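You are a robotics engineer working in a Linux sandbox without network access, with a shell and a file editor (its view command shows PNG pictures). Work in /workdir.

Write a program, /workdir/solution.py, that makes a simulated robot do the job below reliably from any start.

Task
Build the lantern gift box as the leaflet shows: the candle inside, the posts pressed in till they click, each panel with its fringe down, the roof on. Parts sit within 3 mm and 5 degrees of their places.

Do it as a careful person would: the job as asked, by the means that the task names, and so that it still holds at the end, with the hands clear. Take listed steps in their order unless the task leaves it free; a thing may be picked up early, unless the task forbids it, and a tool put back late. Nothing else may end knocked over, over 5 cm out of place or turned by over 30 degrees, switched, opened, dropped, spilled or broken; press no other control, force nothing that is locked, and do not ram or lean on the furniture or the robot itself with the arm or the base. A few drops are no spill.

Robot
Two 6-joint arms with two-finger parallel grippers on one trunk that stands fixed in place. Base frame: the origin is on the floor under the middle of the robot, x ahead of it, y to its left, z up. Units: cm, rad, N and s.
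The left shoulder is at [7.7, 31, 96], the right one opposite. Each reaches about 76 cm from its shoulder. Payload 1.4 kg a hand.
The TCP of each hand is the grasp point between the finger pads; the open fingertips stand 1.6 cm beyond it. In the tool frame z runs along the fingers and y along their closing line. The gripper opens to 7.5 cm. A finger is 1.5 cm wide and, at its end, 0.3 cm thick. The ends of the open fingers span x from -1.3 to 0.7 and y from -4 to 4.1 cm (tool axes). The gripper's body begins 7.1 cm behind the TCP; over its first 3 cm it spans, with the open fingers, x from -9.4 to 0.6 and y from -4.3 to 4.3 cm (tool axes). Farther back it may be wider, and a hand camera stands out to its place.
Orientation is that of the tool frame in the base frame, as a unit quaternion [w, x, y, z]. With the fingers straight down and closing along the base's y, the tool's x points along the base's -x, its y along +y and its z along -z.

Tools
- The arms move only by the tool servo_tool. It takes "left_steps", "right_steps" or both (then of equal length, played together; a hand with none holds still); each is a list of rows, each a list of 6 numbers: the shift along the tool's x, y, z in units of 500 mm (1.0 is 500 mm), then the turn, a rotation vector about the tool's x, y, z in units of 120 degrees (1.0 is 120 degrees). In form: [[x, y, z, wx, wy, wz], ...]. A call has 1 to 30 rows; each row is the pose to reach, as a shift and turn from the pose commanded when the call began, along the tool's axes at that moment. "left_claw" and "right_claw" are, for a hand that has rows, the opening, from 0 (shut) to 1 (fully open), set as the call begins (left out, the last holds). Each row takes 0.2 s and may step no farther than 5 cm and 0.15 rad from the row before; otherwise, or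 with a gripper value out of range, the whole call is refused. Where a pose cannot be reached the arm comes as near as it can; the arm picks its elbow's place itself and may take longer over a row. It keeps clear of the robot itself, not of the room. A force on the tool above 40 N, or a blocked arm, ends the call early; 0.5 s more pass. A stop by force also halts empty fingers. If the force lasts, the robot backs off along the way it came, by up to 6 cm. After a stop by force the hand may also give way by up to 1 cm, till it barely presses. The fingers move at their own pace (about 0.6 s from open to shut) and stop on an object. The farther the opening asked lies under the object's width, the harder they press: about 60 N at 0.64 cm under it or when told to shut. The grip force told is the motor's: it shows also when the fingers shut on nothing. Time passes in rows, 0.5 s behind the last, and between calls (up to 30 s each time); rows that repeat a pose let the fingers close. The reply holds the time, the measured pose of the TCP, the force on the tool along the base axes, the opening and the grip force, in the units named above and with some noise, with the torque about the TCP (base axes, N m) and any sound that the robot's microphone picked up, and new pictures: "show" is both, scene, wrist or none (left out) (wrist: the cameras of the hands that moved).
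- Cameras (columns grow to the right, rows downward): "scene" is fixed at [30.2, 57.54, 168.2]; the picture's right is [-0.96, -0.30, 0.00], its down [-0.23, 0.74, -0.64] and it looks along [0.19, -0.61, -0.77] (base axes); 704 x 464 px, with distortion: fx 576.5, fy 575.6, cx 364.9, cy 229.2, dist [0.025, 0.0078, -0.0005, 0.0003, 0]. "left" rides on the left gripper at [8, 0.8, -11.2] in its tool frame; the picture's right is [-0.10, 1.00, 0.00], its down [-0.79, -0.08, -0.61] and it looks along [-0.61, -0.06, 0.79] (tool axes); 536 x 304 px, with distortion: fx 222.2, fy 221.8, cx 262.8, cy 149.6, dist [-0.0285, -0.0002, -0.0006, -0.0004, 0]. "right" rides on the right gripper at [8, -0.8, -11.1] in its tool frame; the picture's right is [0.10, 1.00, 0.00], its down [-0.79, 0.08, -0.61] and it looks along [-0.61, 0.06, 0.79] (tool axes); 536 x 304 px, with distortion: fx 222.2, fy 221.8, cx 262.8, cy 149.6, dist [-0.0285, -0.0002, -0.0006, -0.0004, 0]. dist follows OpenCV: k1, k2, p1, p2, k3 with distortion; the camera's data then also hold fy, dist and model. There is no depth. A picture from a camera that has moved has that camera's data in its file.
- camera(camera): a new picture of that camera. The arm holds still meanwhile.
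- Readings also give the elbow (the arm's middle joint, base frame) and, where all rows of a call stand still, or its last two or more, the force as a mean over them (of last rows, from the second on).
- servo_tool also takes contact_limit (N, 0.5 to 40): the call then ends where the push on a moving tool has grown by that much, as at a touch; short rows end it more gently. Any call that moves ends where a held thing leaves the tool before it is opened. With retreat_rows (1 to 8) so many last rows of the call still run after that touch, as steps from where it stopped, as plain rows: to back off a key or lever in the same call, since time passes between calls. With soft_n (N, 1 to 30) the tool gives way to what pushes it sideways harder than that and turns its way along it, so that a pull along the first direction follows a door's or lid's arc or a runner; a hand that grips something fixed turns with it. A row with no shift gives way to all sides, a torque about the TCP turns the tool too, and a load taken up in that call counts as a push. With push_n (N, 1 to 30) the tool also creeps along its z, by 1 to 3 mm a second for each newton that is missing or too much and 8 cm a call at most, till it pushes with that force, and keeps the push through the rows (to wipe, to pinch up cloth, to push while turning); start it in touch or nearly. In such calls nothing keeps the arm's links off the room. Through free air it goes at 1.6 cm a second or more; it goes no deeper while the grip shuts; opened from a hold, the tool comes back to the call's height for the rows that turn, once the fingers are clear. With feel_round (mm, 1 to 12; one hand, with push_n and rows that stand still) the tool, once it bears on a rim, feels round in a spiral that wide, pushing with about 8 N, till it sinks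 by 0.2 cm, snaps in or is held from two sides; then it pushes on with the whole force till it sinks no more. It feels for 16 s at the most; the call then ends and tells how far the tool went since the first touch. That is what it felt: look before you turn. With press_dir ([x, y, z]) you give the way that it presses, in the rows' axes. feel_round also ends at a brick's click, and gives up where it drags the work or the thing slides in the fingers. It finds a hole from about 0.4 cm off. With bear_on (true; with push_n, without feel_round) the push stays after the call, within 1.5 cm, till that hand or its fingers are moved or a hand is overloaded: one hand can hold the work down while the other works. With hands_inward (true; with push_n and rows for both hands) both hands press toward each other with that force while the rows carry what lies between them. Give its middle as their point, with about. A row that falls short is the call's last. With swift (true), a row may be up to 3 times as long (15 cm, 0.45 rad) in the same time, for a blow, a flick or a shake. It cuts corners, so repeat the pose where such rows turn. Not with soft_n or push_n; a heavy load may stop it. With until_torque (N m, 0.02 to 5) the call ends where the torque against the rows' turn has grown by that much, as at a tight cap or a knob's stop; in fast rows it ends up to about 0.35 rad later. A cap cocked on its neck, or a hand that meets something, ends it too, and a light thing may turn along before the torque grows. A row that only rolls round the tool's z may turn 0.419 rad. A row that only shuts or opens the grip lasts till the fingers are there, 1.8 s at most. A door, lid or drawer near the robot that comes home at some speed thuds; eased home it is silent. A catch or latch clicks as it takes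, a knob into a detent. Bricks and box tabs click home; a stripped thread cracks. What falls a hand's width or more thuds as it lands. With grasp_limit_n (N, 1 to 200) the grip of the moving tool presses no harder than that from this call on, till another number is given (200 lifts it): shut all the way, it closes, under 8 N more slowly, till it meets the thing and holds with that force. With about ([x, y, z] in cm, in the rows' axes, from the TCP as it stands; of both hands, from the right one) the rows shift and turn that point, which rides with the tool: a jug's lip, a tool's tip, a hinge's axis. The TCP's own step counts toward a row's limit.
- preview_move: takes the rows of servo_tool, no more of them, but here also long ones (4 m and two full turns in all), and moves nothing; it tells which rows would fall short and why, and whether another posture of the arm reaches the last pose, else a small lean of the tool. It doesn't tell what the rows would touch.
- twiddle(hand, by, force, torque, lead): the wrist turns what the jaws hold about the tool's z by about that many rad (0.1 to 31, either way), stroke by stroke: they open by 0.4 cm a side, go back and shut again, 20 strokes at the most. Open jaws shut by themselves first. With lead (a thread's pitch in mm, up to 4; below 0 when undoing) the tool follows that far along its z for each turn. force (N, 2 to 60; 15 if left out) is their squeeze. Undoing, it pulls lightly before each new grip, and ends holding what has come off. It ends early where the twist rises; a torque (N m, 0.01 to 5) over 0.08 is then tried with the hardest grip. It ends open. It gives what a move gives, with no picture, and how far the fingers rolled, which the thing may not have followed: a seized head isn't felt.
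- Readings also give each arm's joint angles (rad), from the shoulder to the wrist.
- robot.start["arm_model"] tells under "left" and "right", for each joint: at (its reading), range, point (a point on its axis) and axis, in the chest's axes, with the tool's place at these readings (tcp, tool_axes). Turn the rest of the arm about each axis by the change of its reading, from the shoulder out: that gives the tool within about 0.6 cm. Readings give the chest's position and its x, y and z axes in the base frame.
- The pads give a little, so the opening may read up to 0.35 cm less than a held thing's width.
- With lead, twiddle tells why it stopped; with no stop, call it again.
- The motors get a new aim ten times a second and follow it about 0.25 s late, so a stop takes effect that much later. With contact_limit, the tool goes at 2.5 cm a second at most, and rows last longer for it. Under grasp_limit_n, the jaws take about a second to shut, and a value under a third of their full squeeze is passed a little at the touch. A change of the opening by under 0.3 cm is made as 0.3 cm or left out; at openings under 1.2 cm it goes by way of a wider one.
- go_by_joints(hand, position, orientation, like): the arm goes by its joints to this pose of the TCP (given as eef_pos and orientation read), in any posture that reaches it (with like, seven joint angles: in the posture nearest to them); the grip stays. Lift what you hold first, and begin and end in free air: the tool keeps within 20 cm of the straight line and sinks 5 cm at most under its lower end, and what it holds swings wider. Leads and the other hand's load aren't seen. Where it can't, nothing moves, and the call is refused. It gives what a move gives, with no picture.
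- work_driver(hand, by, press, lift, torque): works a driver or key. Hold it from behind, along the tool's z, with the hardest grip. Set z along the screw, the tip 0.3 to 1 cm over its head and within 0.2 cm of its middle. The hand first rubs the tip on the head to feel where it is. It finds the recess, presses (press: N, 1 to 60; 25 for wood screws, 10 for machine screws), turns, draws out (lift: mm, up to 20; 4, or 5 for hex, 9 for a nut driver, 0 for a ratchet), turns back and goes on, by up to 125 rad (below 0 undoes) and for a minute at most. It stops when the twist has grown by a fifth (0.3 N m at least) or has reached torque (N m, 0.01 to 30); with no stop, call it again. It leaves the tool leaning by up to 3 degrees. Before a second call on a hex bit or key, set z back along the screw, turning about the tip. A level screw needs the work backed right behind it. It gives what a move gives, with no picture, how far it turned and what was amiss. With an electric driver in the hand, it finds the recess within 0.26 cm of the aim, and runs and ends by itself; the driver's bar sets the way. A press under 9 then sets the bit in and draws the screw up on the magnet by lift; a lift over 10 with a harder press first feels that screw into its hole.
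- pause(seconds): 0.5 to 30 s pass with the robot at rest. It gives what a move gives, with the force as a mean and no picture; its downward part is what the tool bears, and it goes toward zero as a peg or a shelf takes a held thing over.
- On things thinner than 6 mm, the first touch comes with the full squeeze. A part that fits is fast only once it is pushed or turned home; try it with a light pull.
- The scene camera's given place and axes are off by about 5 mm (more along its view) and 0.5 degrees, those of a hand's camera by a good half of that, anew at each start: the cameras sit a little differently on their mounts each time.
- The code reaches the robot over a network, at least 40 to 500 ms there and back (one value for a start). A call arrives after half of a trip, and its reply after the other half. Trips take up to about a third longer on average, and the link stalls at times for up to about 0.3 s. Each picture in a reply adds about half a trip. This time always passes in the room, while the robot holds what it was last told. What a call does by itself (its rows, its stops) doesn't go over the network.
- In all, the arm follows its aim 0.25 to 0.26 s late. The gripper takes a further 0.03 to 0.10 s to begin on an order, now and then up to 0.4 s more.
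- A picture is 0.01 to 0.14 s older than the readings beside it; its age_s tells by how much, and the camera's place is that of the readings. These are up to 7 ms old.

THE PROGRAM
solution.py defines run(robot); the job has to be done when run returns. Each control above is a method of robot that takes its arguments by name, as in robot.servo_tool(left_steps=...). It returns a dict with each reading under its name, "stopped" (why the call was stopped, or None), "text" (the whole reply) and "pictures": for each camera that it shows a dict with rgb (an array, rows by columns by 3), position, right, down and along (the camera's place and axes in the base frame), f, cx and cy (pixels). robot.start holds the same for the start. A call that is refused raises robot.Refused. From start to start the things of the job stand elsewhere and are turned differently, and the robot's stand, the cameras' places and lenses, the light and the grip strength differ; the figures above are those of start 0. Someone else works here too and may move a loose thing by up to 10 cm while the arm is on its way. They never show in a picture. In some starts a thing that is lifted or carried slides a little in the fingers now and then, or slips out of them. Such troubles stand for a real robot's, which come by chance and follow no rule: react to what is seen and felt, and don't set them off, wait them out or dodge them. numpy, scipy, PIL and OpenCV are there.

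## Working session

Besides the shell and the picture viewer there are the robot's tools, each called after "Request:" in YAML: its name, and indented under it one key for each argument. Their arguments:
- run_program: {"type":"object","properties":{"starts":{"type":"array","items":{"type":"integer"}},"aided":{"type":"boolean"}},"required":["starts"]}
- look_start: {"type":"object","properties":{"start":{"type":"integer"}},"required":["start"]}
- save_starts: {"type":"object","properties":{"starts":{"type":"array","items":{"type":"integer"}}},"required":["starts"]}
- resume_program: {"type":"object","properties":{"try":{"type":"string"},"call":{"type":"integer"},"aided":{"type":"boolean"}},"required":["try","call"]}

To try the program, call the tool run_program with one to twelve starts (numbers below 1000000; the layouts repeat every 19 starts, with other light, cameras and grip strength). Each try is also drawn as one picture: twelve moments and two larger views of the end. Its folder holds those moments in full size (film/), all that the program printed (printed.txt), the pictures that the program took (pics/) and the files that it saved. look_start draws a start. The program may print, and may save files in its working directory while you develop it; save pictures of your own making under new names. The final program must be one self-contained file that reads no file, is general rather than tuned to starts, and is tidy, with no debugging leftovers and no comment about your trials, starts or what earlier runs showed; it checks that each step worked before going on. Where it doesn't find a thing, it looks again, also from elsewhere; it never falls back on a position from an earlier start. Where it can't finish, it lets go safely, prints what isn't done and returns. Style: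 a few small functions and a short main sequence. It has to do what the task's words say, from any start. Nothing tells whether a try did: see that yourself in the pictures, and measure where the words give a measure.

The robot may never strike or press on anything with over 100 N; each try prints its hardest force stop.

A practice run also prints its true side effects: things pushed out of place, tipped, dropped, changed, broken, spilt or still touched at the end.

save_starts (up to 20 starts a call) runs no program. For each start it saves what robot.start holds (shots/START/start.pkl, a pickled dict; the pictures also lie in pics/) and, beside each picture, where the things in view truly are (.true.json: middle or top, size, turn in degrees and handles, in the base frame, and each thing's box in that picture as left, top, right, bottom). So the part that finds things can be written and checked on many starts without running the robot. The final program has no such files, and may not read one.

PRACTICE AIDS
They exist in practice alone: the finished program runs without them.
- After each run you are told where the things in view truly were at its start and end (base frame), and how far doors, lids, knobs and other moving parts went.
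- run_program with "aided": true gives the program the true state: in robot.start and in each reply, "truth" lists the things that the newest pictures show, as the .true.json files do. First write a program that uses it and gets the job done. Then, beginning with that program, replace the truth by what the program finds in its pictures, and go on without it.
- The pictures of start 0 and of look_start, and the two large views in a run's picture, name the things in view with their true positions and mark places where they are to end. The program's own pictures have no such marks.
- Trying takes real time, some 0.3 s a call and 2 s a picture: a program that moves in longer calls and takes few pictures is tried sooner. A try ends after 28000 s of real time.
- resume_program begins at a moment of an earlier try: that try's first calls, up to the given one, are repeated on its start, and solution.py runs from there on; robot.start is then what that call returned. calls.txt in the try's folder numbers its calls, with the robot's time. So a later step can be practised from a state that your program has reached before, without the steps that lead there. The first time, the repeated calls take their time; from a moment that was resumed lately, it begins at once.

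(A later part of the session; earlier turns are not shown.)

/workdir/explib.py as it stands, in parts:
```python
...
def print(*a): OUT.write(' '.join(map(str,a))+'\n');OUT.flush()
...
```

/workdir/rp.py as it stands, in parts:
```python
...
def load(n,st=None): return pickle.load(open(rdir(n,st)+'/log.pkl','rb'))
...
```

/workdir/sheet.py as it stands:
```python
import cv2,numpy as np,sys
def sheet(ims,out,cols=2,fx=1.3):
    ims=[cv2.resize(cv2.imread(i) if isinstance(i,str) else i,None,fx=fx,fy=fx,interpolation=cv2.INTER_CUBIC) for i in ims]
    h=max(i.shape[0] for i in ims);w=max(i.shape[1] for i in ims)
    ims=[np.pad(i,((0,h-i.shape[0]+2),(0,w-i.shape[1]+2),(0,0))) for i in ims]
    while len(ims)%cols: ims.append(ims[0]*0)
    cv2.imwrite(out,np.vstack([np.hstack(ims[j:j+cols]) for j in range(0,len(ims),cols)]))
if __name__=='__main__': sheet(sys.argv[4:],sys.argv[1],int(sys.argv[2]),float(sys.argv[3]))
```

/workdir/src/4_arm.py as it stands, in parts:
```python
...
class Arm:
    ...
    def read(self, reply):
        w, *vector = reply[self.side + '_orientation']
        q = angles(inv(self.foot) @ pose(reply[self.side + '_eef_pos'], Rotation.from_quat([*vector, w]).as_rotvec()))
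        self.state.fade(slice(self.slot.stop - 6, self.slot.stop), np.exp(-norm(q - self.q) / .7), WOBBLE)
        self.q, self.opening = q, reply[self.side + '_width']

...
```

```bash
cd /workdir && cat src/6_job.py; cat dbg.py; cat mk.sh
```

```text
# ---------------------------------------------------------------- choosing how to take and where to put

GRIPPED = (.07, .015, .07, .004, .015, .01)
AIMS = [0 * X] + [.075 * k ** .5 * pose(turn=2.4 * k * Z)[:3, 0] for k in range(9)]
Plan = namedtuple('Plan', 'cost arm part grasp seat')


def grasps(kind):
    """Tool poses in the part's frame, with their lean."""
    way = WAYS[kind]
    for turn, lean in product(turns(way.headings), np.radians(range(5, 62, 5))):
        if kind == 'base':
            for side in (4.25, -4.25):
                yield lean, turn @ pose((0, side, way.grip)) @ pointing(0, lean) @ pose((-.5 * np.sin(lean), 0, -1.6))
        else:
            yield lean, turn @ pose(way.grip * Z) @ pointing(0, lean)


def strain(arm, T, rise):
    """How awkward it is to work between this pose and so much above it."""
    postures = [arm.solve(T), arm.solve(raised(T, rise))]
    spare = min(map(leeway, postures))
    if spare < .03:
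        return np.inf
    return 2 * max(0, .15 - spare) + max(0, .95 - min(q[2] for q in postures)) + .05 * abs(postures[0][5])


def plan(bench, parts, seats, rise, force=0):
    """The easiest way to take one of the parts to one of the seats, which are poses in the room."""
    way, options = WAYS[parts[0].kind], []
    for arm, part, (lean, grasp) in product(bench.arms, parts, grasps(parts[0].kind)):
        cost = abs(lean - way.lean) + strain(arm, part.pose() @ grasp, way.approach)
        for seat in seats if cost < np.inf else ():
            options.append(Plan(cost + strain(arm, seat @ grasp, rise), arm, part, grasp, seat))
    best, points = Plan(np.inf, *[None] * 4), hand_points(way.opening)
    for option in sorted(options, key=lambda option: option.cost):
        if option.cost >= best.cost:
            break
        if leeway(pressing(option.arm.solve(option.seat @ option.grasp), inv(option.grasp)[:3, 3], force)) < .03:
            continue
        gap = min(bench.room(moved(T @ option.grasp, points), [option.part]) for T in (option.part.pose(), option.seat))
        cost = option.cost + .3 * max(0, 1.2 - gap)
        if gap > .1 and cost < best.cost:
            best = option._replace(cost=cost)
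    if not best.arm:
        raise Trouble(f'the {parts[0].kind} is out of reach')
    return best


def vacant_place(bench, thing, near):
    """A place on the table with room around it."""
    places = grid(np.arange(33, 43, 1.5), np.arange(-39, 40, 1.5)) + TABLE * Z
    group = bench.group(thing)
    return pose(min(places, key=lambda place: norm(place[:2] - near)
                    + 6 * max(0, 3.5 - bench.room(thing.outline[::3, :3] + place, group))))


def within_reach(bench, part, T, limit=.35):
    way = WAYS[part.kind]
    return any(lean - way.lean < limit and lean - way.lean + strain(arm, T @ grasp, way.approach) < limit
               for arm, (lean, grasp) in product(bench.arms, grasps(part.kind)))


def nearer(bench, holder):
    """The shortest clear shift that brings all parts in a holder within easy reach."""
    group = bench.group(holder)
    outline = moved(holder.pose(), holder.outline[::3, :3])
    for limit, shift in product((.3, .5), sorted(grid(np.arange(-20, 1, 2), np.arange(-12, 13, 2)), key=norm)):
        clear = not shift.any() or bench.room(np.vstack([outline + shift * share for share in (.5, 1)]), group) > 2.5
        if clear and all(within_reach(bench, part, pose(shift) @ part.pose(), limit + .12 * (not shift.any()))
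                         for part in group[1:]):
            return shift
    return 0 * Z


# ---------------------------------------------------------------- taking and putting

def take(bench, way_to):
    """Closes the fingers on a part. Returns how far the part was off the planned grasp."""
    _, arm, part, grasp, _ = way_to
    way, root, planned = WAYS[part.kind], part.root(), part.pose()

    def above():
        if root.lost or norm(part.pose()[:3, 3] - planned[:3, 3]) > 4:
            raise Trouble(f'the {root.kind} has moved')
        return raised(part.pose() @ grasp, way.approach)

    arm.grip(way.opening)
    bench.travel(arm, above())
    bench.look(arm)
    bench.align(arm, above, way.tolerance)
    if not root.seen:
        root.lost = True
    arm.line(raised(above(), -way.approach - (part is bench.base)))
    bench.look(arm)
    if part is bench.base:
        arm.line(arm.pose())
    if root.lost or norm((inv(arm.pose()) @ part.pose() @ grasp)[:2, 3]) > 3 * way.tolerance:
        raise Trouble(f'the {part.kind} is not between the fingers')
    arm.grip(0, way.squeeze)
    off = twist(inv(arm.pose()) @ part.pose() @ grasp)
    say('  took', part.kind, arm.opening, off * [1, 1, 1, 57, 57, 57])  #D
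    if abs(arm.opening - way.width) > min(.35, .6 * way.width):
        raise Trouble(f'the fingers missed the {part.kind}')
    return pose(off[:3] * (1, 0, 1), off[3:] * Y)


def lift(bench, way_to):
    _, arm, part, grasp, _ = way_to
    part.put(arm, take(bench, way_to) @ inv(grasp), free(0, 0))
    part.loosen(GRIPPED, arm.plumb())
    arm.load = part
    arm.line(raised(part.pose() @ grasp, 2.5), step=1)
    bench.look(arm)


def withdraw(arm, way):
    arm.load = None
    arm.grip(way.opening)
    arm.line(raised(arm.pose(), way.approach + 1))


def put_down(bench, arm, place):
    """Stands the load on the table."""
    part, tool = arm.load, place @ inv(arm.held())
    tool = raised(tool, -part.outline[:, 2].min() if part.kind == 'post' else 0)
    bench.travel(arm, raised(tool, 2.5))
    arm.settle(raised(tool, 1.2), .4)
    arm.line(raised(tool, -.8))
    T = part.pose()
    part.put(None, pose((*T[:2, 3], TABLE), yaw(T) * Z), flat(.4, .04))
    withdraw(arm, WAYS[part.kind])
    bench.look(arm)


def drag(bench, handle, shift):
    """Slides a holder over the table by one of the parts that stand in it."""
    holder, way = handle.parent, WAYS[handle.kind]
    way_to = plan(bench, [handle], [pose(shift) @ handle.pose()], way.approach)
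    take(bench, way_to)
    arm = way_to.arm
    start = arm.pose()
    arm.line(pose(shift) @ arm.aim(), step=1)
    arm.line(arm.pose())
    T = arm.pose() @ inv(start) @ holder.pose()
    holder.put(None, pose((*T[:2, 3], TABLE), yaw(T) * Z), flat(.7, .07))
    withdraw(arm, way)
    bench.look(arm)


def set_in(bench, arm, seat):
    """Sets the load into a seat that is given in the base's frame. Each miss corrects the next aim."""
    part, way, start = arm.load, WAYS[arm.load.kind], bench.base.pose()

    def tool(height):
        if bench.base.lost or norm((bench.base.pose() - start)[:3, 3]) > 2.5:
            raise Trouble('the base has moved')
        return bench.base.pose() @ seat @ pose(aim - drift + height * Z) @ inv(arm.held())

    def offset():
        return (moved(inv(bench.base.pose() @ seat) @ part.pose(), part.foot) - part.foot).mean(0)

    def entered():
        return offset()[2] < way.sinks - way.entered

    rel = lambda: twist(inv(bench.base.pose() @ seat) @ part.pose()) * [1, 1, 1, 57, 57, 57]  #D
    aim = drift = 0 * Z
    bench.travel(arm, tool(way.sinks + 2.5))
    bench.look(arm)
    for aim in AIMS:
        bench.align(arm, lambda: tool(way.sinks + .6), .12)
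        arm.snapped = False
        say('  hover', rel(), 'aim', aim[:2], 'drift', drift[:2])  #D
        arm.line(tool(way.sinks - 2 * way.entered), step=.4)
        say('  down', rel())  #D
        miss = (offset() - aim).clip(-.25, .25) * (1, 1, 0)
        if part.kind == 'post' and not entered() and abs(miss).max() < .25:
            arm.feel()
            say('  felt', rel(), arm.snapped)  #D
        elif entered():
            arm.line(tool(0 if part.kind == 'post' else -.6), contact_limit=10)
        for force in way.presses:
            if entered() and not arm.snapped:
                arm.press(force)
                say('  press', force, rel(), arm.snapped)  #D
        bench.base.loosen(flat(.15, .01))
        part.loosen(GRIPPED, arm.plumb())
        bench.look(arm)
        say('  end', rel())  #D
        if arm.snapped if part.kind == 'post' else abs(offset()).max() < .45:
            part.put(bench.base, seat, free(.08, .01))
            withdraw(arm, way)
            bench.look(arm)
            say('  left at', bench.state.x[part.slot] * [1, 1, 1, 57, 57, 57], part.match)  #D
            return
        arm.line(raised(arm.pose(), max(0, way.sinks + 1.2 - offset()[2])))
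        drift = drift + .6 * miss
    raise Trouble(f'the {part.kind} does not go in')


def persist(bench, step, *things):
    """Does a step, and after a trouble looks again and tries anew."""
    for attempts_left in (2, 1, 0):
        try:
            for thing in things:
                bench.locate(thing.root())
            return step()
        except Trouble as trouble:
            say('TROUBLE', trouble)  #D
            back_off(bench)
            if not attempts_left:
                raise


def back_off(bench):
    for arm in bench.arms:
        if arm.load and arm.opening < .4 * WAYS[arm.load.kind].width:
            part, arm.load = arm.load, None
            part.put(None, part.pose(), free(0, 0))
            part.lost = True
        if arm in bench.busy:
            if not arm.load:
                arm.grip(max(arm.opening, min(arm.opening + 1.5, 7.5)))
            arm.follow(climb(arm, arm.pose(), min(arm.pose()[2, 3] + 9, 100)))
            bench.look(arm)


# ---------------------------------------------------------------- the job

def bring(bench, thing, near):
    """Stands a thing at a free place within easy reach."""
    def step():
        place = vacant_place(bench, thing, near)
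        if not thing.parent:
            way_to = plan(bench, [thing], [place @ turn for turn in turns(WAYS[thing.kind].symmetry)], 2.5)
            tell_plan(way_to)  #D
            places.append(way_to.seat)
            lift(bench, way_to)
        put_down(bench, thing.parent, places[-1])

    places = []
    persist(bench, step, thing)


def install(bench, parts, seat):
    """Takes the handiest of the parts to a seat in the base."""
    way, way_to = WAYS[parts[0].kind], None
    seats = [seat @ turn for turn in turns(way.symmetry)]

    def step():
        nonlocal way_to
        if not (way_to and way_to.arm.load):
            way_to = plan(bench, parts, [bench.base.pose() @ each for each in seats], way.sinks + 1.5, max(way.presses, default=0))
            tell_plan(way_to)  #D
            way_to = way_to._replace(seat=min(seats, key=lambda each: norm(bench.base.pose() @ each - way_to.seat)))
            lift(bench, way_to)
        set_in(bench, way_to.arm, way_to.seat)

    first = parts[0]
    if not first.parent and not within_reach(bench, first, first.pose()):
        bring(bench, first, (36, 24 * np.sign(first.pose()[1, 3])))
    persist(bench, step, bench.base, *parts)


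def unload(bench, holder, seats):
    """Installs all parts from a holder. One that stands too far is drawn near, and pushed back by its last part."""
    bench.locate(holder)
    parts, home, shift = bench.group(holder)[1:], holder.pose(), nearer(bench, holder)
    handle = min(parts, key=lambda part: min(norm((part.pose() - arm.foot)[:2, 3]) for arm in bench.arms))
    say('SHIFT', holder.kind, shift)  #D
    if shift.any():
        persist(bench, lambda: drag(bench, handle, shift), holder)
    for seat in seats:
        others = [part for part in parts if part.parent is not bench.base and not (part is handle and shift.any())]
        back = (home - holder.pose())[:3, 3]
        if not others and norm(back) > 3.5:
            persist(bench, lambda: drag(bench, handle, back * (1 - 2.5 / norm(back))), holder)
        install(bench, others or [handle], seat)


def build(bench):
    bench.rest()
    bench.look()
    for arm in bench.arms:
        bench.survey(arm, LOOKOUTS[:3])
    for thing in bench.loose:
        bench.locate(thing)
    bring(bench, bench.base, (36, 0))
    install(bench, [bench.candle], pose(FLOOR * Z))
    foot = min((arm.foot for arm in bench.arms), key=lambda foot: norm((foot - bench.stand.pose())[:2, 3]))
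    sockets = [pose((x, y, DECK)) for x, y in CORNERS * SOCKET]
    unload(bench, bench.stand, sorted(sockets, key=lambda seat: -norm((bench.base.pose() @ seat - foot)[:2, 3])))
    unload(bench, bench.rack, [turn @ pose((0, SOCKET, DECK)) for turn in turns(4)])
    install(bench, [bench.roof], pose((DECK + POST - RIM) * Z))


def run(robot):
    bench = Bench(robot)
    try:
        build(bench)
    except (Trouble, robot.Refused) as trouble:
        missing = [part.kind for part in bench.all[3:] if part.parent is not bench.base]
        print(f'Stopped: {trouble}. Not done: {", ".join(missing)}.')
    for arm in bench.arms:
        with suppress(Trouble, robot.Refused):
            if arm.load:
                persist(bench, lambda: put_down(bench, arm, vacant_place(bench, arm.load, (40, arm.foot[1, 3]))))
    with suppress(Trouble, robot.Refused):
        bench.rest()
    bench.look()  #D


# ================= development only
import pickle, time, traceback
np.set_printoptions(precision=2, suppress=True, linewidth=200)
OUT = open('out.txt', 'w'); CALLS = []
def say(*a): OUT.write(' '.join(f'{x:.2f}' if isinstance(x, float) else str(x) for x in a) + '\n'); OUT.flush()
NAMES = dict(base='lantern base', stand='lantern post', rack='lantern panel', roof='lantern roof', candle='battery candle')
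class Spy:
    def __init__(s, robot):
        s.r, s.start, s.Refused, s.truth = robot, robot.start, robot.Refused, {}; CALLS.append(('start', {}, robot.start)); s.note(robot.start)
    def note(s, r):
        T = r.get('truth') or []
        if isinstance(T, dict): T = T.get('things', [])
        for n in set(t['name'] for t in T): s.truth[n] = [t for t in T if t['name'] == n]
    def __getattr__(s, name):
        def call(**k):
            r = getattr(s.r, name)(**k); CALLS.append((name, k, r)); s.note(r)
            extra = {a: b for a, b in r.items() if not (a in ('stopped', 'text', 'clock', 'truth', 'pictures') or a.startswith(('left', 'right', 'chest')))}
            extra.pop('taken', 0); extra.pop('stops so far', 0)
            if r['stopped'] or extra: say('   !', len(CALLS) - 1, r['stopped'], extra)
            return r
        return call
def overlay(v, things, fx=1.5):
    im = cv2.resize(np.clip(v.image[..., ::-1] * 255, 0, 255).astype(np.uint8), None, fx=fx, fy=fx, interpolation=cv2.INTER_CUBIC)
    bodies = v.blinds + [(t.solids, t.pose()) for t in things]
    for t in things:
        e = Edges(v, t, bodies)
        if not len(e.index): continue
        u, _ = e.locate(); off, cl = e.measure(u, 2)
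        for a, ok in zip(u, (abs(off) < 1) & (cl > .3)): cv2.circle(im, tuple((((a + .5) * fx - .5) * 16).astype(int)), 11, (0, 255, 0) if ok else (255, 0, 255), -1, cv2.LINE_AA, 4)
    return im
SHOTS = []; SNAPS = {}
def nodes(b): return b.arms + [b.camera] + [a.camera for a in b.arms] + b.all
def freeze(b):
    N = nodes(b); ix = lambda t: None if t is None else N.index(t)
    return dict(x=b.state.x, P=b.state.P, busy=[ix(a) for a in b.busy], things=[(ix(t.parent), t.local, t.lost) for t in N[2:]], arms=[(a.q, a.command, a.lag, a.opening, ix(a.load)) for a in b.arms])
def restore(b, d):
    N = nodes(b); get = lambda i: None if i is None else N[i]
    b.state.x, b.state.P, b.busy = d['x'], d['P'], [get(i) for i in d['busy']]
    for t, (p, l, lost) in zip(N[2:], d['things']): t.parent, t.local, t.lost = get(p), l, lost
    for a, (q, c, l, o, i) in zip(b.arms, d['arms']): a.q, a.command, a.lag, a.opening, a.load = q, c, l, o, get(i)
def thaw(robot, folder, n):
    C, _, S = pickle.load(open(f'/workdir/runs/{folder}/log.pkl', 'rb')); now = robot.start
    robot.start = C[0][2]; b = Bench(robot); robot.start = now; restore(b, pickle.loads(S[n]))
    return b
_look = Bench.look
def look(self, arm=None, *a, **k):
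    v = _look(self, arm, *a, **k); n = len(CALLS) - 1
    cv2.imwrite(f'o{n:03d}.jpg', overlay(v, self.things()))
    SHOTS.append((n, v.camera.pose(), v.blinds and [(e.opening, e.pose()) for e in self.arms], [(t.kind, t.pose(), self.things().index(t.root()), isinstance(t.parent, Arm)) for t in self.things()]))
    SNAPS[n] = pickle.dumps(freeze(self))
    say('  look', n, arm.side[0] if arm else 's', ' '.join(t.kind[:2] + ('LOST' if t.lost else f'{t.seen:.2f}') for t in self.all if t.root() is t and (t.seen is not None or t.lost)),
        *(['held', twist(arm.held() @ inv(arm.load.local)) * [1, 1, 1, 57, 57, 57]] if arm and arm.load else []))
    return v
Bench.look = look
_settle = Arm.settle
def settle(self, T, *a, **k):
    n = len(CALLS); s = _settle(self, T, *a, **k); say('  settle', len(CALLS) - 1, 'x%d' % (len(CALLS) - n), self.miss(T)); return s
Arm.settle = settle
def tell_plan(p): say('PLAN', len(CALLS) - 1, 't%d' % CALLS[-1][2].get('clock', 0), p.part.kind, p.arm.side, p.cost, 'lean %d' % round(np.degrees(np.arccos(-p.grasp[2, 2]))), p.part.pose()[:2, 3], p.seat[:2, 3])
def place_by_truth(b):
    for t in b.loose:
        L = b.robot.truth.get(NAMES[t.kind])
        if L: c = np.mean([a['centre'] for a in L], 0); t.put(None, pose([c[0], c[1], 74], Z * np.radians(L[0]['yaw'])), flat(.5, .03))
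def tell(b, *kinds):
    for k in kinds:
        say('   true', k, [(t['centre'], t['yaw'], t['tilt']) for t in b.robot.truth.get(NAMES.get(k, 'lantern ' + k), [])])
_run = run
def run(robot):
    try: _run(Spy(robot))
    except Exception: say(traceback.format_exc()); raise
    finally:
        say('calls', len(CALLS), 'clock', CALLS[-1][2].get('clock'), 'cpu', time.process_time())
        pickle.dump((CALLS, SHOTS, SNAPS), open('log.pkl', 'wb'))
#!/bin/bash
# mk.sh [experiment.py] : builds solution.py with the debug wrapper; mk.sh final : without
cd /workdir
if [ "$1" = final ]; then cat src/*.py | grep -v '#D$' > solution.py; else cat src/*.py $1 dbg.py > solution.py; fi
```

```bash
cd /workdir && tail -75 runs/018_start75/out.txt | cut -c1-220; ls runs/018_start75 | head -20; ls runs/018_start75/film
```

```text
    trials [0.8  0.84]
  look 203 l ba0.87 st0.99 ro0.97 pa0.80 held [-0.01  0.    0.01  0.11 -0.47 -0.08]
  hover [ 0.02 -0.07 10.57 -0.35  0.02  0.31] aim [0. 0.] drift [0. 0.]
  down [-0.07 -0.12  8.37 -0.26  0.11  0.29]
  look 206 l ba0.90 st1.00 ro0.84 held [-0.01  0.    0.01  0.1  -0.46 -0.08]
  end [-0.08 -0.02 -0.02 -0.27 -0.17  0.2 ]
  look 209 l ba0.90 st1.00 ro0.96
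  left at [-0.   -0.03 -0.    0.25 -0.01  0.11] 0.92
PLAN 209 t401 panel left 0.27 lean 20 [52.6  13.26] [35.26 -3.84]
  look 212 l ba0.87 st0.92 ra0.67 ro0.90
  settle 214 x2 0.06
  look 215 l ba0.87 st0.91 ra0.65 ro0.80
  look 217 l ba0.92 ra0.62 ro0.59
  took panel 0.20 [ 0.1   0.05  0.08  0.16 -0.2   0.09]
    trials [0.94]
  look 220 l ba0.92 st0.96 ra0.58 pa0.94 held [-0.04 -0.   -0.01  0.04 -0.51 -0.03]
    trials [0.97]
  look 222 l ba0.84 st0.97 ra0.79 ro0.92 pa0.97 held [-0.05  0.   -0.01  0.01 -0.62 -0.08]
  settle 224 x2 0.09
    trials [0.98]
  look 225 l ba0.84 st0.98 ra0.80 ro0.92 pa0.98 held [-0.05  0.   -0.01 -0.02 -0.65 -0.12]
  hover [-0.04  0.02 10.69  0.2   0.23  0.04] aim [0. 0.] drift [0. 0.]
  down [-0.11  0.07  8.42 -0.01  0.22  0.09]
  look 228 l ba0.92 st0.98 ra0.76 ro0.62 held [-0.05  0.   -0.01 -0.   -0.66 -0.12]
  end [-0.13  0.02  0.07 -0.21  0.28 -0.04]
  look 231 l ba0.82 st0.98 ra0.77 ro0.80
  left at [ 0.    0.01  0.   -0.1   0.01 -0.19] 0.93
PLAN 231 t442 panel left 0.51 lean 30 [56.09 14.21] [39.92  0.73]
  look 234 l ba0.95 st0.96 ra0.56 ro0.93
  settle 236 x2 0.17
  look 237 l ba0.94 st0.92 ra0.55 ro0.98
  look 239 l ba0.85 st0.91 ra0.65 ro0.98
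  took panel 0.20 [ 0.1  -0.08  0.01 -0.02 -0.19  0.11]
    trials [0.9]
  look 242 l ba0.96 st0.91 ra0.45 pa0.90 held [ 0.   -0.    0.    0.06 -0.12  0.06]
    trials [0.85 0.84]
  look 244 l ba0.92 st0.82 ro0.97 pa0.85 held [ 0.   -0.    0.    0.07 -0.15  0.07]
  settle 247 x3 0.15
    trials [0.9]
  look 248 l ba0.88 st0.90 ro0.96 pa0.90 held [ 0.   -0.    0.    0.07 -0.2   0.09]
  settle 249 x1 0.10
    trials [0.84 0.83]
  look 250 l ba0.87 st0.89 ro0.96 pa0.84 held [ 0.   -0.    0.    0.07 -0.21  0.09]
  hover [-0.06  0.03 10.6   0.2   0.21  0.14] aim [0. 0.] drift [0. 0.]
  down [-0.   -0.03  8.42 -0.06 -0.28 -0.15]
  look 253 l ba0.88 st0.80 ro0.96 held [ 0.   -0.    0.    0.08 -0.21  0.09]
  end [-0.01 -0.    0.02 -0.21 -0.21  0.23]
  look 256 l ba0.84 st0.75 ro0.85
  left at [ 0.   -0.    0.    0.04 -0.01  0.16] 1.00
PLAN 256 t487 panel left 0.15 lean 10 [45.34 11.42] [35.39  5.19]
  look 259 l ba0.86 st0.74 ra0.62
  settle 260 x1 0.09
  look 261 l ba0.86 st0.88 ra0.62
  look 263 l ba0.87 ra0.56
  took panel 0.00 [-0.05 -0.14  0.01  0.44 -0.27 -0.13]
TROUBLE the fingers missed the panel
  look 267 l ba0.86 ra0.65
PLAN 267 t504 panel left 0.15 lean 10 [45.29 11.35] [35.35  5.26]
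  look 270 l ba0.85 st0.89 ra0.63
  settle 271 x1 0.06
  look 272 l ba0.83 st0.78 ra0.63
  look 274 l ba0.85 st0.87 ra0.59
  took panel 0.00 [-0.07  0.04 -0.16 -0.18 -0.35  0.19]
TROUBLE the fingers missed the panel
  look 278 l ba0.85 ra0.66
PLAN 278 t520 panel left 0.15 lean 10 [45.27 11.35] [35.34  5.27]
  look 281 l ba0.86 st0.75 ra0.64
  settle 282 x1 0.09
  look 283 l ba0.85 st0.62 ra0.58
  look 285 l ba0.86 ra0.61
  took panel 0.00 [-0.01  0.08 -0.12  0.04 -0.26  0.32]
TROUBLE the fingers missed the panel
  look 289 l ba0.85 ra0.64
  look 292 s ba0.94 st1.00 ra0.75 ro0.88
calls 293 clock None cpu 53.47
calls.txt
film
film.png
log.pkl
o003.jpg
o005.jpg
o007.jpg
o009.jpg
o012.jpg
o014.jpg
o016.jpg
o019.jpg
o021.jpg
o023.jpg
o027.jpg
o035.jpg
o038.jpg
o041.jpg
o043.jpg
o045.jpg
00_0s.png
01_21s.png
02_48s.png
03_83s.png
04_106s.png
05_134s.png
06_170s.png
07_214s.png
08_270s.png
09_383s.png
10_476s.png
11_545s.png
```

```bash
cd /workdir && cat rp.py tx.py raw.py crop.py
```

```text
import glob,pickle,sys
for f in sorted(glob.glob('/workdir/src/*.py')): exec(open(f).read())
np.set_printoptions(precision=2,suppress=True,linewidth=200)
from sheet import sheet
def rdir(n,st=None): return sorted(glob.glob(f'/workdir/runs/{n:03d}_start'+('*' if st is None else str(st))))[0]
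def load(n,st=None): return pickle.load(open(rdir(n,st)+'/log.pkl','rb'))
def tool(r,s):
    w,*v=r[s+'_orientation'];return pose(r[s+'_eef_pos'],Rotation.from_quat([*v,w]).as_rotvec())
def lags(C,s):
    foot=pose((6,30 if s=='left' else -30,96));T=tool(C[0][2],s)
    for i,(n,k,r) in enumerate(C):
        if s+'_steps' in k:
            T=T@pose(*(np.array(k[s+'_steps'][-1])*ROW_UNITS).reshape(2,3));q=angles(inv(foot)@tool(r,s));c=angles(inv(foot)@T)
            print(i,len(k[s+'_steps']),'q',(q*1000).round(),'lag',((c-q)*1000).round(),r[s+'_ft_force'])
# tx.py run start n... : prints calls
exec(open('rp.py').read())
C=load(int(sys.argv[1]),sys.argv[2])[0]
for n in map(int,sys.argv[3:]):
    name,k,r=C[n];s='left' if any(a.startswith('left') for a in k) else 'right'
    print(n,name,{a:(len(b) if a.endswith('steps') else b) for a,b in k.items()},'\n   ',' ; '.join(l for l in r['text'].split('\n') if not l.startswith(('left' if s=='right' else 'right','chest','truth')) and 'elbow' not in l and 'orient' not in l)[:700])
# raw.py folder n... : raw pictures, upright
import sys,pickle,cv2,glob,numpy as np
from sheet import sheet
a=sys.argv[1:];d=sorted(glob.glob('runs/*'+a[0]))[-1];box=None;fx=1;cols=2
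if 'box' in a: i=a.index('box');box=list(map(int,a[i+1:i+5]));del a[i:i+5]
if 'fx' in a: i=a.index('fx');fx=float(a[i+1]);del a[i:i+2]
if 'cols' in a: i=a.index('cols');cols=int(a[i+1]);del a[i:i+2]
C=pickle.load(open(d+'/log.pkl','rb'))[0];ims=[]
for n in a[1:]:
    name,p=list(C[int(n)][2]['pictures'].items())[0];im=p['rgb'][...,::-1]
    if name!='scene': im=im[::-1,::-1]
    if box: im=im[box[1]:box[3],box[0]:box[2]]
    im=cv2.resize(np.ascontiguousarray(im),None,fx=fx,fy=fx,interpolation=cv2.INTER_CUBIC);cv2.putText(im,n,(3,14),0,.5,(0,255,255),1);ims.append(im)
sheet(ims,'v/a.png',cols,1)
# crop.py folder n1 n2 ... [box x0 y0 x1 y1] [fx f] : sheet of overlays, upright
import sys,cv2,glob,numpy as np
from sheet import sheet
a=sys.argv[1:];d=sorted(glob.glob('runs/*'+a[0]))[-1] if not a[0].startswith('/') else a[0];box=None;fx=1;cols=2
if 'box' in a: i=a.index('box');box=list(map(int,a[i+1:i+5]));del a[i:i+5]
if 'fx' in a: i=a.index('fx');fx=float(a[i+1]);del a[i:i+2]
if 'cols' in a: i=a.index('cols');cols=int(a[i+1]);del a[i:i+2]
ims=[]
for n in a[1:]:
    im=cv2.imread(f'{d}/o{int(n):03d}.jpg')
    if im.shape[0]==456: im=im[::-1,::-1]
    if box: im=im[box[1]:box[3],box[0]:box[2]]
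    im=np.ascontiguousarray(im);cv2.putText(im,n,(3,14),0,.5,(0,255,255),1);ims.append(im)
sheet(ims,'v/a.png',cols,fx)
```

```bash
cd /workdir && grep -n "SHIFT rack" -A40 runs/018_start75/out.txt | cut -c1-200; python3 - <<'E'
exec(open('rp.py').read())
C,S,N=load(18,75)
for i,(n,k,r) in enumerate(C):
    T=r.get('truth') or []
    if isinstance(T,dict): T=T.get('things',[])
    if T and 155<i<215:
        print(i,[(t['name'][:9][-3:],np.round(t['centre'],1).tolist(),round(t['yaw']),round(t['tilt'])) for t in T if 'panel' in t['name']])
E
```

```text
150:SHIFT rack [-2 10  0]
151-  look 167 l ba0.88 st0.79 ra0.97
152-  settle 168 x1 0.13
153-  look 169 l ba0.89 st0.69 ra0.96
154-  look 171 l ba0.87 ra0.97
155-  took panel 0.20 [ 0.    0.11 -0.13 -0.01 -0.28  0.23]
156-  look 177 l ba0.90
157-PLAN 177 t346 panel left 0.16 lean 10 [46.84 21.6 ] [30.71  0.62]
158-  look 180 l ba0.89
159-  settle 181 x1 0.17
160-  look 182 l ba0.89
161-TROUBLE the rack has moved
162-  look 185 l ba0.88 st0.80 ra0.78
163-PLAN 185 t359 panel left 0.15 lean 10 [49.01 12.3 ] [30.66  0.67]
164-  look 188 l ba0.86 ra0.77
165-  settle 190 x2 0.19
166-  look 191 l ba0.84 ra0.78
167-  settle 192 x1 0.10
168-  look 193 l ba0.84 ra0.77
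169-  look 195 l ba0.87 ra0.81
170-  took panel 0.20 [ 0.1   0.06 -0.17  0.21  0.1  -0.07]
171-    trials [0.98]
172-  look 198 l ba0.86 ra0.74 pa0.98 held [-0.02  0.    0.    0.1  -0.48 -0.01]
173-    trials [0.76 0.76]
174-  look 200 l ba0.91 st0.99 ro0.96 pa0.76 held [-0.02  0.    0.01  0.12 -0.49 -0.05]
175-  settle 202 x2 0.07
176-    trials [0.8  0.84]
177-  look 203 l ba0.87 st0.99 ro0.97 pa0.80 held [-0.01  0.    0.01  0.11 -0.47 -0.08]
178-  hover [ 0.02 -0.07 10.57 -0.35  0.02  0.31] aim [0. 0.] drift [0. 0.]
179-  down [-0.07 -0.12  8.37 -0.26  0.11  0.29]
180-  look 206 l ba0.90 st1.00 ro0.84 held [-0.01  0.    0.01  0.1  -0.46 -0.08]
181-  end [-0.08 -0.02 -0.02 -0.27 -0.17  0.2 ]
182-  look 209 l ba0.90 st1.00 ro0.96
183-  left at [-0.   -0.03 -0.    0.25 -0.01  0.11] 0.92
184-PLAN 209 t401 panel left 0.27 lean 20 [52.6  13.26] [35.26 -3.84]
185-  look 212 l ba0.87 st0.92 ra0.67 ro0.90
186-  settle 214 x2 0.06
187-  look 215 l ba0.87 st0.91 ra0.65 ro0.80
188-  look 217 l ba0.92 ra0.62 ro0.59
189-  took panel 0.20 [ 0.1   0.05  0.08  0.16 -0.2   0.09]
190-    trials [0.94]
156 [('n p', [45.8, 10.9, 79.6], -74, 0), ('n p', [49.4, 11.9, 79.6], -74, 0), ('n p', [52.9, 12.9, 79.6], -74, 0), ('n p', [56.5, 13.8, 79.6], -74, 0), ('rac', [51.1, 12.4, 75.2], -74, 0)]
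157 [('n p', [45.8, 10.9, 79.6], -74, 0), ('n p', [49.4, 11.9, 79.6], -74, 0), ('n p', [52.9, 12.9, 79.6], -74, 0), ('n p', [56.5, 13.8, 79.6], -74, 0), ('rac', [51.1, 12.4, 75.2], -74, 0)]
158 [('n p', [45.8, 10.9, 79.6], -74, 0), ('n p', [49.4, 11.9, 79.6], -74, 0), ('n p', [52.9, 12.9, 79.6], -74, 0), ('n p', [56.5, 13.8, 79.6], -74, 0), ('rac', [51.1, 12.4, 75.2], -74, 0)]
159 [('n p', [45.8, 10.9, 79.6], -74, 0), ('n p', [49.4, 11.9, 79.6], -74, 0), ('n p', [52.9, 12.9, 79.6], -74, 0), ('n p', [56.5, 13.8, 79.6], -74, 0), ('rac', [51.1, 12.4, 75.2], -74, 0)]
160 [('n p', [45.8, 10.9, 79.6], -74, 0), ('n p', [49.4, 11.9, 79.6], -74, 0), ('n p', [52.9, 12.9, 79.6], -74, 0), ('n p', [56.5, 13.8, 79.6], -74, 0), ('rac', [51.1, 12.4, 75.2], -74, 0)]
161 [('n p', [45.8, 10.9, 79.6], -74, 0), ('n p', [49.4, 11.9, 79.6], -74, 0), ('n p', [52.9, 12.9, 79.6], -74, 0), ('n p', [56.5, 13.8, 79.6], -74, 0), ('rac', [51.1, 12.4, 75.2], -74, 0)]
162 [('n p', [45.8, 10.9, 79.6], -74, 0), ('n p', [49.4, 11.9, 79.6], -74, 0), ('n p', [52.9, 12.9, 79.6], -74, 0), ('n p', [56.5, 13.8, 79.6], -74, 0), ('rac', [51.1, 12.4, 75.2], -74, 0)]
163 [('n p', [45.8, 10.9, 79.6], -74, 0), ('n p', [49.4, 11.9, 79.6], -74, 0), ('n p', [52.9, 12.9, 79.6], -74, 0), ('n p', [56.5, 13.8, 79.6], -74, 0)]
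164 [('n p', [45.8, 10.9, 79.6], -74, 0), ('n p', [49.4, 11.9, 79.6], -74, 0), ('n p', [52.9, 12.9, 79.6], -74, 0), ('n p', [56.5, 13.8, 79.6], -74, 0)]
165 [('n p', [45.8, 10.9, 79.6], -74, 0), ('n p', [49.4, 11.9, 79.6], -74, 0), ('n p', [52.9, 12.9, 79.6], -74, 0), ('n p', [56.5, 13.8, 79.6], -74, 0), ('rac', [51.1, 12.4, 75.2], -74, 0)]
166 [('n p', [45.8, 10.9, 79.6], -74, 0), ('n p', [49.4, 11.9, 79.6], -74, 0), ('n p', [52.9, 12.9, 79.6], -74, 0), ('n p', [56.5, 13.8, 79.6], -74, 0), ('rac', [51.1, 12.4, 75.2], -74, 0)]
167 [('n p', [45.8, 10.9, 79.6], -74, 0), ('n p', [49.4, 11.9, 79.6], -74, 0), ('n p', [52.9, 12.9, 79.6], -74, 0), ('n p', [56.5, 13.8, 79.6], -74, 0), ('rac', [51.1, 12.4, 75.2], -74, 0)]
168 [('n p', [45.8, 10.9, 79.6], -74, 0), ('n p', [49.4, 11.9, 79.6], -74, 0), ('n p', [52.9, 12.9, 79.6], -74, 0), ('n p', [56.5, 13.8, 79.6], -74, 0), ('rac', [51.1, 12.4, 75.2], -74, 0)]
169 [('n p', [45.8, 10.9, 79.6], -74, 0), ('n p', [49.4, 11.9, 79.6], -74, 0), ('n p', [52.9, 12.9, 79.6], -74, 0), ('n p', [56.5, 13.8, 79.6], -74, 0), ('rac', [51.1, 12.4, 75.2], -74, 0)]
170 [('n p', [45.8, 10.9, 79.6], -74, 0), ('n p', [49.4, 11.9, 79.6], -74, 0), ('n p', [52.9, 12.9, 79.6], -74, 0), ('n p', [56.5, 13.8, 79.6], -74, 0), ('rac', [51.1, 12.4, 75.2], -74, 0)]
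171 [('n p', [45.8, 10.9, 79.6], -74, 0), ('n p', [49.4, 11.9, 79.6], -74, 0), ('n p', [52.9, 12.9, 79.6], -74, 0), ('n p', [56.5, 13.8, 79.6], -74, 0), ('rac', [51.1, 12.4, 75.2], -74, 0)]
172 [('n p', [45.8, 10.8, 79.7], -74, 0), ('n p', [49.4, 11.9, 79.6], -74, 0), ('n p', [52.9, 12.9, 79.6], -74, 0), ('n p', [56.5, 13.8, 79.6], -74, 0), ('rac', [51.1, 12.4, 75.2], -74, 0)]
173 [('n p', [43.7, 20.2, 79.5], -75, 1), ('n p', [49.5, 12.0, 79.6], -75, 0), ('n p', [53.1, 13.0, 79.6], -75, 0), ('n p', [56.6, 13.9, 79.6], -75, 0), ('rac', [51.3, 12.5, 75.2], -75, 0)]
174 [('n p', [43.6, 20.3, 79.4], -74, 1), ('n p', [49.5, 12.0, 79.6], -75, 0), ('n p', [53.1, 13.0, 79.6], -75, 0), ('n p', [56.6, 13.9, 79.6], -75, 0), ('rac', [51.3, 12.5, 75.2], -75, 0)]
175 [('n p', [44.1, 20.4, 78.8], -74, 6), ('n p', [49.5, 12.0, 79.6], -75, 0), ('n p', [53.1, 13.0, 79.6], -75, 0), ('n p', [56.6, 13.9, 79.6], -75, 0), ('rac', [51.3, 12.5, 75.2], -75, 0)]
176 [('n p', [48.8, 21.7, 74.1], -74, 90), ('n p', [49.5, 12.0, 79.6], -75, 0), ('n p', [53.1, 13.0, 79.6], -75, 0), ('n p', [56.6, 13.9, 79.6], -75, 0), ('rac', [51.3, 12.5, 75.2], -75, 0)]
177 [('n p', [48.8, 21.7, 74.1], -74, 90), ('n p', [49.5, 12.0, 79.6], -75, 0), ('n p', [53.1, 13.0, 79.6], -75, 0), ('n p', [56.6, 13.9, 79.6], -75, 0), ('rac', [51.3, 12.5, 75.2], -75, 0)]
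178 [('n p', [48.8, 21.7, 74.1], -74, 90), ('n p', [49.5, 12.0, 79.6], -75, 0), ('n p', [53.1, 13.0, 79.6], -75, 0), ('n p', [56.6, 13.9, 79.6], -75, 0), ('rac', [51.3, 12.5, 75.2], -75, 0)]
179 [('n p', [48.8, 21.7, 74.1], -74, 90), ('n p', [49.5, 12.0, 79.6], -75, 0), ('n p', [53.1, 13.0, 79.6], -75, 0), ('n p', [56.6, 13.9, 79.6], -75, 0), ('rac', [51.3, 12.5, 75.2], -75, 0)]
180 [('n p', [48.8, 21.7, 74.1], -74, 90), ('n p', [49.5, 12.0, 79.6], -75, 0), ('n p', [53.1, 13.0, 79.6], -75, 0), ('n p', [56.6, 13.9, 79.6], -75, 0), ('rac', [51.3, 12.5, 75.2], -75, 0)]
181 [('n p', [48.8, 21.7, 74.1], -74, 90), ('n p', [49.5, 12.0, 79.6], -75, 0), ('n p', [53.1, 13.0, 79.6], -75, 0), ('n p', [56.6, 13.9, 79.6], -75, 0), ('rac', [51.3, 12.5, 75.2], -75, 0)]
182 [('n p', [48.8, 21.7, 74.1], -74, 90), ('n p', [49.5, 12.0, 79.6], -75, 0), ('n p', [53.1, 13.0, 79.6], -75, 0), ('n p', [56.6, 13.9, 79.6], -75, 0), ('rac', [51.3, 12.5, 75.2], -75, 0)]
183 [('n p', [48.8, 21.7, 74.1], -74, 90), ('n p', [49.5, 12.0, 79.6], -75, 0), ('n p', [53.1, 13.0, 79.6], -75, 0), ('n p', [56.6, 13.9, 79.6], -75, 0), ('rac', [51.3, 12.5, 75.2], -75, 0)]
184 [('n p', [48.8, 21.7, 74.1], -74, 90), ('n p', [49.5, 12.0, 79.6], -75, 0), ('n p', [53.1, 13.0, 79.6], -75, 0), ('n p', [56.6, 13.9, 79.6], -75, 0), ('rac', [51.3, 12.5, 75.2], -75, 0)]
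185 [('n p', [48.8, 21.7, 74.1], -74, 90), ('n p', [49.5, 12.0, 79.6], -75, 0), ('n p', [53.1, 13.0, 79.6], -75, 0), ('n p', [56.6, 13.9, 79.6], -75, 0), ('rac', [51.3, 12.5, 75.2], -75, 0)]
186 [('n p', [48.8, 21.7, 74.1], -74, 90), ('n p', [49.5, 12.0, 79.6], -75, 0), ('n p', [53.1, 13.0, 79.6], -75, 0), ('n p', [56.6, 13.9, 79.6], -75, 0), ('rac', [51.3, 12.5, 75.2], -75, 0)]
187 [('n p', [48.8, 21.7, 74.1], -74, 90), ('n p', [49.5, 12.0, 79.6], -75, 0), ('n p', [53.1, 13.0, 79.6], -75, 0), ('n p', [56.6, 13.9, 79.6], -75, 0), ('rac', [51.3, 12.5, 75.2], -75, 0)]
188 [('n p', [48.8, 21.7, 74.1], -74, 90), ('n p', [49.5, 12.0, 79.6], -75, 0), ('n p', [53.1, 13.0, 79.6], -75, 0), ('n p', [56.6, 13.9, 79.6], -75, 0), ('rac', [51.3, 12.5, 75.2], -75, 0)]
189 [('n p', [48.8, 21.7, 74.1], -74, 90), ('n p', [49.5, 12.0, 79.6], -75, 0), ('n p', [53.1, 13.0, 79.6], -75, 0), ('n p', [56.6, 13.9, 79.6], -75, 0), ('rac', [51.3, 12.5, 75.2], -75, 0)]
190 [('n p', [48.8, 21.7, 74.1], -74, 90), ('n p', [49.5, 12.0, 79.6], -75, 0), ('n p', [53.1, 13.0, 79.6], -75, 0), ('n p', [56.6, 13.9, 79.6], -75, 0), ('rac', [51.3, 12.5, 75.2], -75, 0)]
191 [('n p', [48.8, 21.7, 74.1], -74, 90), ('n p', [49.5, 12.0, 79.6], -75, 0), ('n p', [53.1, 13.0, 79.6], -75, 0), ('n p', [56.6, 13.9, 79.6], -75, 0), ('rac', [51.3, 12.5, 75.2], -75, 0)]
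192 [('n p', [48.8, 21.7, 74.1], -74, 90), ('n p', [49.5, 12.0, 79.6], -75, 0), ('n p', [53.1, 13.0, 79.6], -75, 0), ('n p', [56.6, 13.9, 79.6], -75, 0), ('rac', [51.3, 12.5, 75.2], -75, 0)]
193 [('n p', [48.8, 21.7, 74.1], -74, 90), ('n p', [49.5, 12.0, 79.6], -75, 0), ('n p', [53.1, 13.0, 79.6], -75, 0), ('n p', [56.6, 13.9, 79.6], -75, 0), ('rac', [51.3, 12.5, 75.2], -75, 0)]
194 [('n p', [48.8, 21.7, 74.1], -74, 90), ('n p', [49.5, 12.0, 79.6], -75, 0), ('n p', [53.1, 13.0, 79.6], -75, 0), ('n p', [56.6, 13.9, 79.6], -75, 0), ('rac', [51.3, 12.5, 75.2], -75, 0)]
195 [('n p', [48.8, 21.7, 74.1], -74, 90), ('n p', [49.5, 12.0, 79.6], -75, 0), ('n p', [53.1, 13.0, 79.6], -75, 0), ('n p', [56.6, 13.9, 79.6], -75, 0), ('rac', [51.3, 12.5, 75.2], -75, 0)]
196 [('n p', [48.8, 21.7, 74.1], -74, 90), ('n p', [49.5, 12.1, 79.6], -75, 0), ('n p', [53.1, 13.0, 79.6], -75, 0), ('n p', [56.6, 13.9, 79.6], -75, 0), ('rac', [51.3, 12.5, 75.2], -75, 0)]
197 [('n p', [48.8, 21.7, 74.1], -74, 90), ('n p', [49.4, 12.2, 81.4], -75, 1), ('n p', [53.0, 13.0, 79.6], -75, 0), ('n p', [56.6, 13.9, 79.6], -75, 0), ('rac', [51.2, 12.5, 75.2], -75, 0)]
198 [('n p', [48.8, 21.7, 74.1], -74, 90), ('n p', [49.4, 12.2, 81.5], -75, 1), ('n p', [53.0, 13.0, 79.6], -75, 0), ('n p', [56.6, 13.9, 79.6], -75, 0), ('rac', [51.2, 12.5, 75.2], -75, 0)]
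199 [('n p', [48.8, 21.7, 74.1], -74, 90), ('n p', [31.4, 0.3, 93.5], -90, 1), ('n p', [53.0, 13.0, 79.6], -75, 0), ('n p', [56.6, 13.9, 79.6], -75, 0), ('rac', [51.2, 12.5, 75.2], -75, 0)]
200 [('n p', [48.8, 21.7, 74.1], -74, 90), ('n p', [31.4, 0.3, 93.5], -90, 1), ('n p', [53.0, 13.0, 79.6], -75, 0), ('n p', [56.6, 13.9, 79.6], -75, 0), ('rac', [51.2, 12.5, 75.2], -75, 0)]
201 [('n p', [48.8, 21.7, 74.1], -74, 90), ('n p', [31.1, 0.3, 92.2], -90, 0), ('n p', [53.0, 13.0, 79.6], -75, 0), ('n p', [56.6, 13.9, 79.6], -75, 0), ('rac', [51.2, 12.5, 75.2], -75, 0)]
202 [('n p', [48.8, 21.7, 74.1], -74, 90), ('n p', [31.1, 0.5, 92.0], -89, 1), ('n p', [53.0, 13.0, 79.6], -75, 0), ('n p', [56.6, 13.9, 79.6], -75, 0), ('rac', [51.2, 12.5, 75.2], -75, 0)]
203 [('n p', [48.8, 21.7, 74.1], -74, 90), ('n p', [31.1, 0.5, 92.0], -89, 1), ('n p', [53.0, 13.0, 79.6], -75, 0), ('n p', [56.6, 13.9, 79.6], -75, 0), ('rac', [51.2, 12.5, 75.2], -75, 0)]
204 [('n p', [48.8, 21.7, 74.1], -74, 90), ('n p', [31.1, 0.4, 89.8], -90, 1), ('n p', [53.0, 13.0, 79.6], -75, 0), ('n p', [56.6, 13.9, 79.6], -75, 0), ('rac', [51.2, 12.5, 75.2], -75, 0)]
205 [('n p', [48.8, 21.7, 74.1], -74, 90), ('n p', [31.1, 0.3, 81.3], -90, 1), ('n p', [53.0, 13.0, 79.6], -75, 0), ('n p', [56.6, 13.9, 79.6], -75, 0), ('rac', [51.2, 12.5, 75.2], -75, 0)]
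206 [('n p', [48.8, 21.7, 74.1], -74, 90), ('n p', [31.1, 0.3, 81.3], -90, 1), ('n p', [53.0, 13.0, 79.6], -75, 0), ('n p', [56.6, 13.9, 79.6], -75, 0), ('rac', [51.2, 12.5, 75.2], -75, 0)]
207 [('n p', [48.8, 21.7, 74.1], -74, 90), ('n p', [31.2, 0.4, 81.2], -90, 0), ('n p', [53.0, 13.0, 79.6], -75, 0), ('n p', [56.6, 13.9, 79.6], -75, 0), ('rac', [51.2, 12.5, 75.2], -75, 0)]
208 [('n p', [48.8, 21.7, 74.1], -74, 90), ('n p', [31.2, 0.4, 81.2], -90, 0), ('n p', [53.0, 13.0, 79.6], -75, 0), ('n p', [56.6, 13.9, 79.6], -75, 0), ('rac', [51.2, 12.5, 75.2], -75, 0)]
209 [('n p', [48.8, 21.7, 74.1], -74, 90), ('n p', [31.2, 0.4, 81.2], -90, 0), ('n p', [53.0, 13.0, 79.6], -75, 0), ('n p', [56.6, 13.9, 79.6], -75, 0), ('rac', [51.2, 12.5, 75.2], -75, 0)]
210 [('n p', [48.8, 21.7, 74.1], -74, 90), ('n p', [31.2, 0.4, 81.2], -90, 0), ('n p', [53.0, 13.0, 79.6], -75, 0), ('n p', [56.6, 13.9, 79.6], -75, 0), ('rac', [51.2, 12.5, 75.2], -75, 0)]
211 [('n p', [48.8, 21.7, 74.1], -74, 90), ('n p', [31.2, 0.4, 81.2], -90, 0), ('n p', [53.0, 13.0, 79.6], -75, 0), ('n p', [56.6, 13.9, 79.6], -75, 0), ('rac', [51.2, 12.5, 75.2], -75, 0)]
212 [('n p', [48.8, 21.7, 74.1], -74, 90), ('n p', [31.2, 0.4, 81.2], -90, 0), ('n p', [53.0, 13.0, 79.6], -75, 0), ('n p', [56.6, 13.9, 79.6], -75, 0), ('rac', [51.2, 12.5, 75.2], -75, 0)]
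213 [('n p', [48.8, 21.7, 74.1], -74, 90), ('n p', [31.2, 0.4, 81.2], -90, 0), ('n p', [53.0, 13.0, 79.6], -75, 0), ('n p', [56.6, 13.9, 79.6], -75, 0), ('rac', [51.2, 12.5, 75.2], -75, 0)]
214 [('n p', [48.8, 21.7, 74.1], -74, 90), ('n p', [31.2, 0.4, 81.2], -90, 0), ('n p', [53.0, 13.0, 79.6], -75, 0), ('n p', [56.6, 13.9, 79.6], -75, 0), ('rac', [51.2, 12.5, 75.2], -75, 0)]
```

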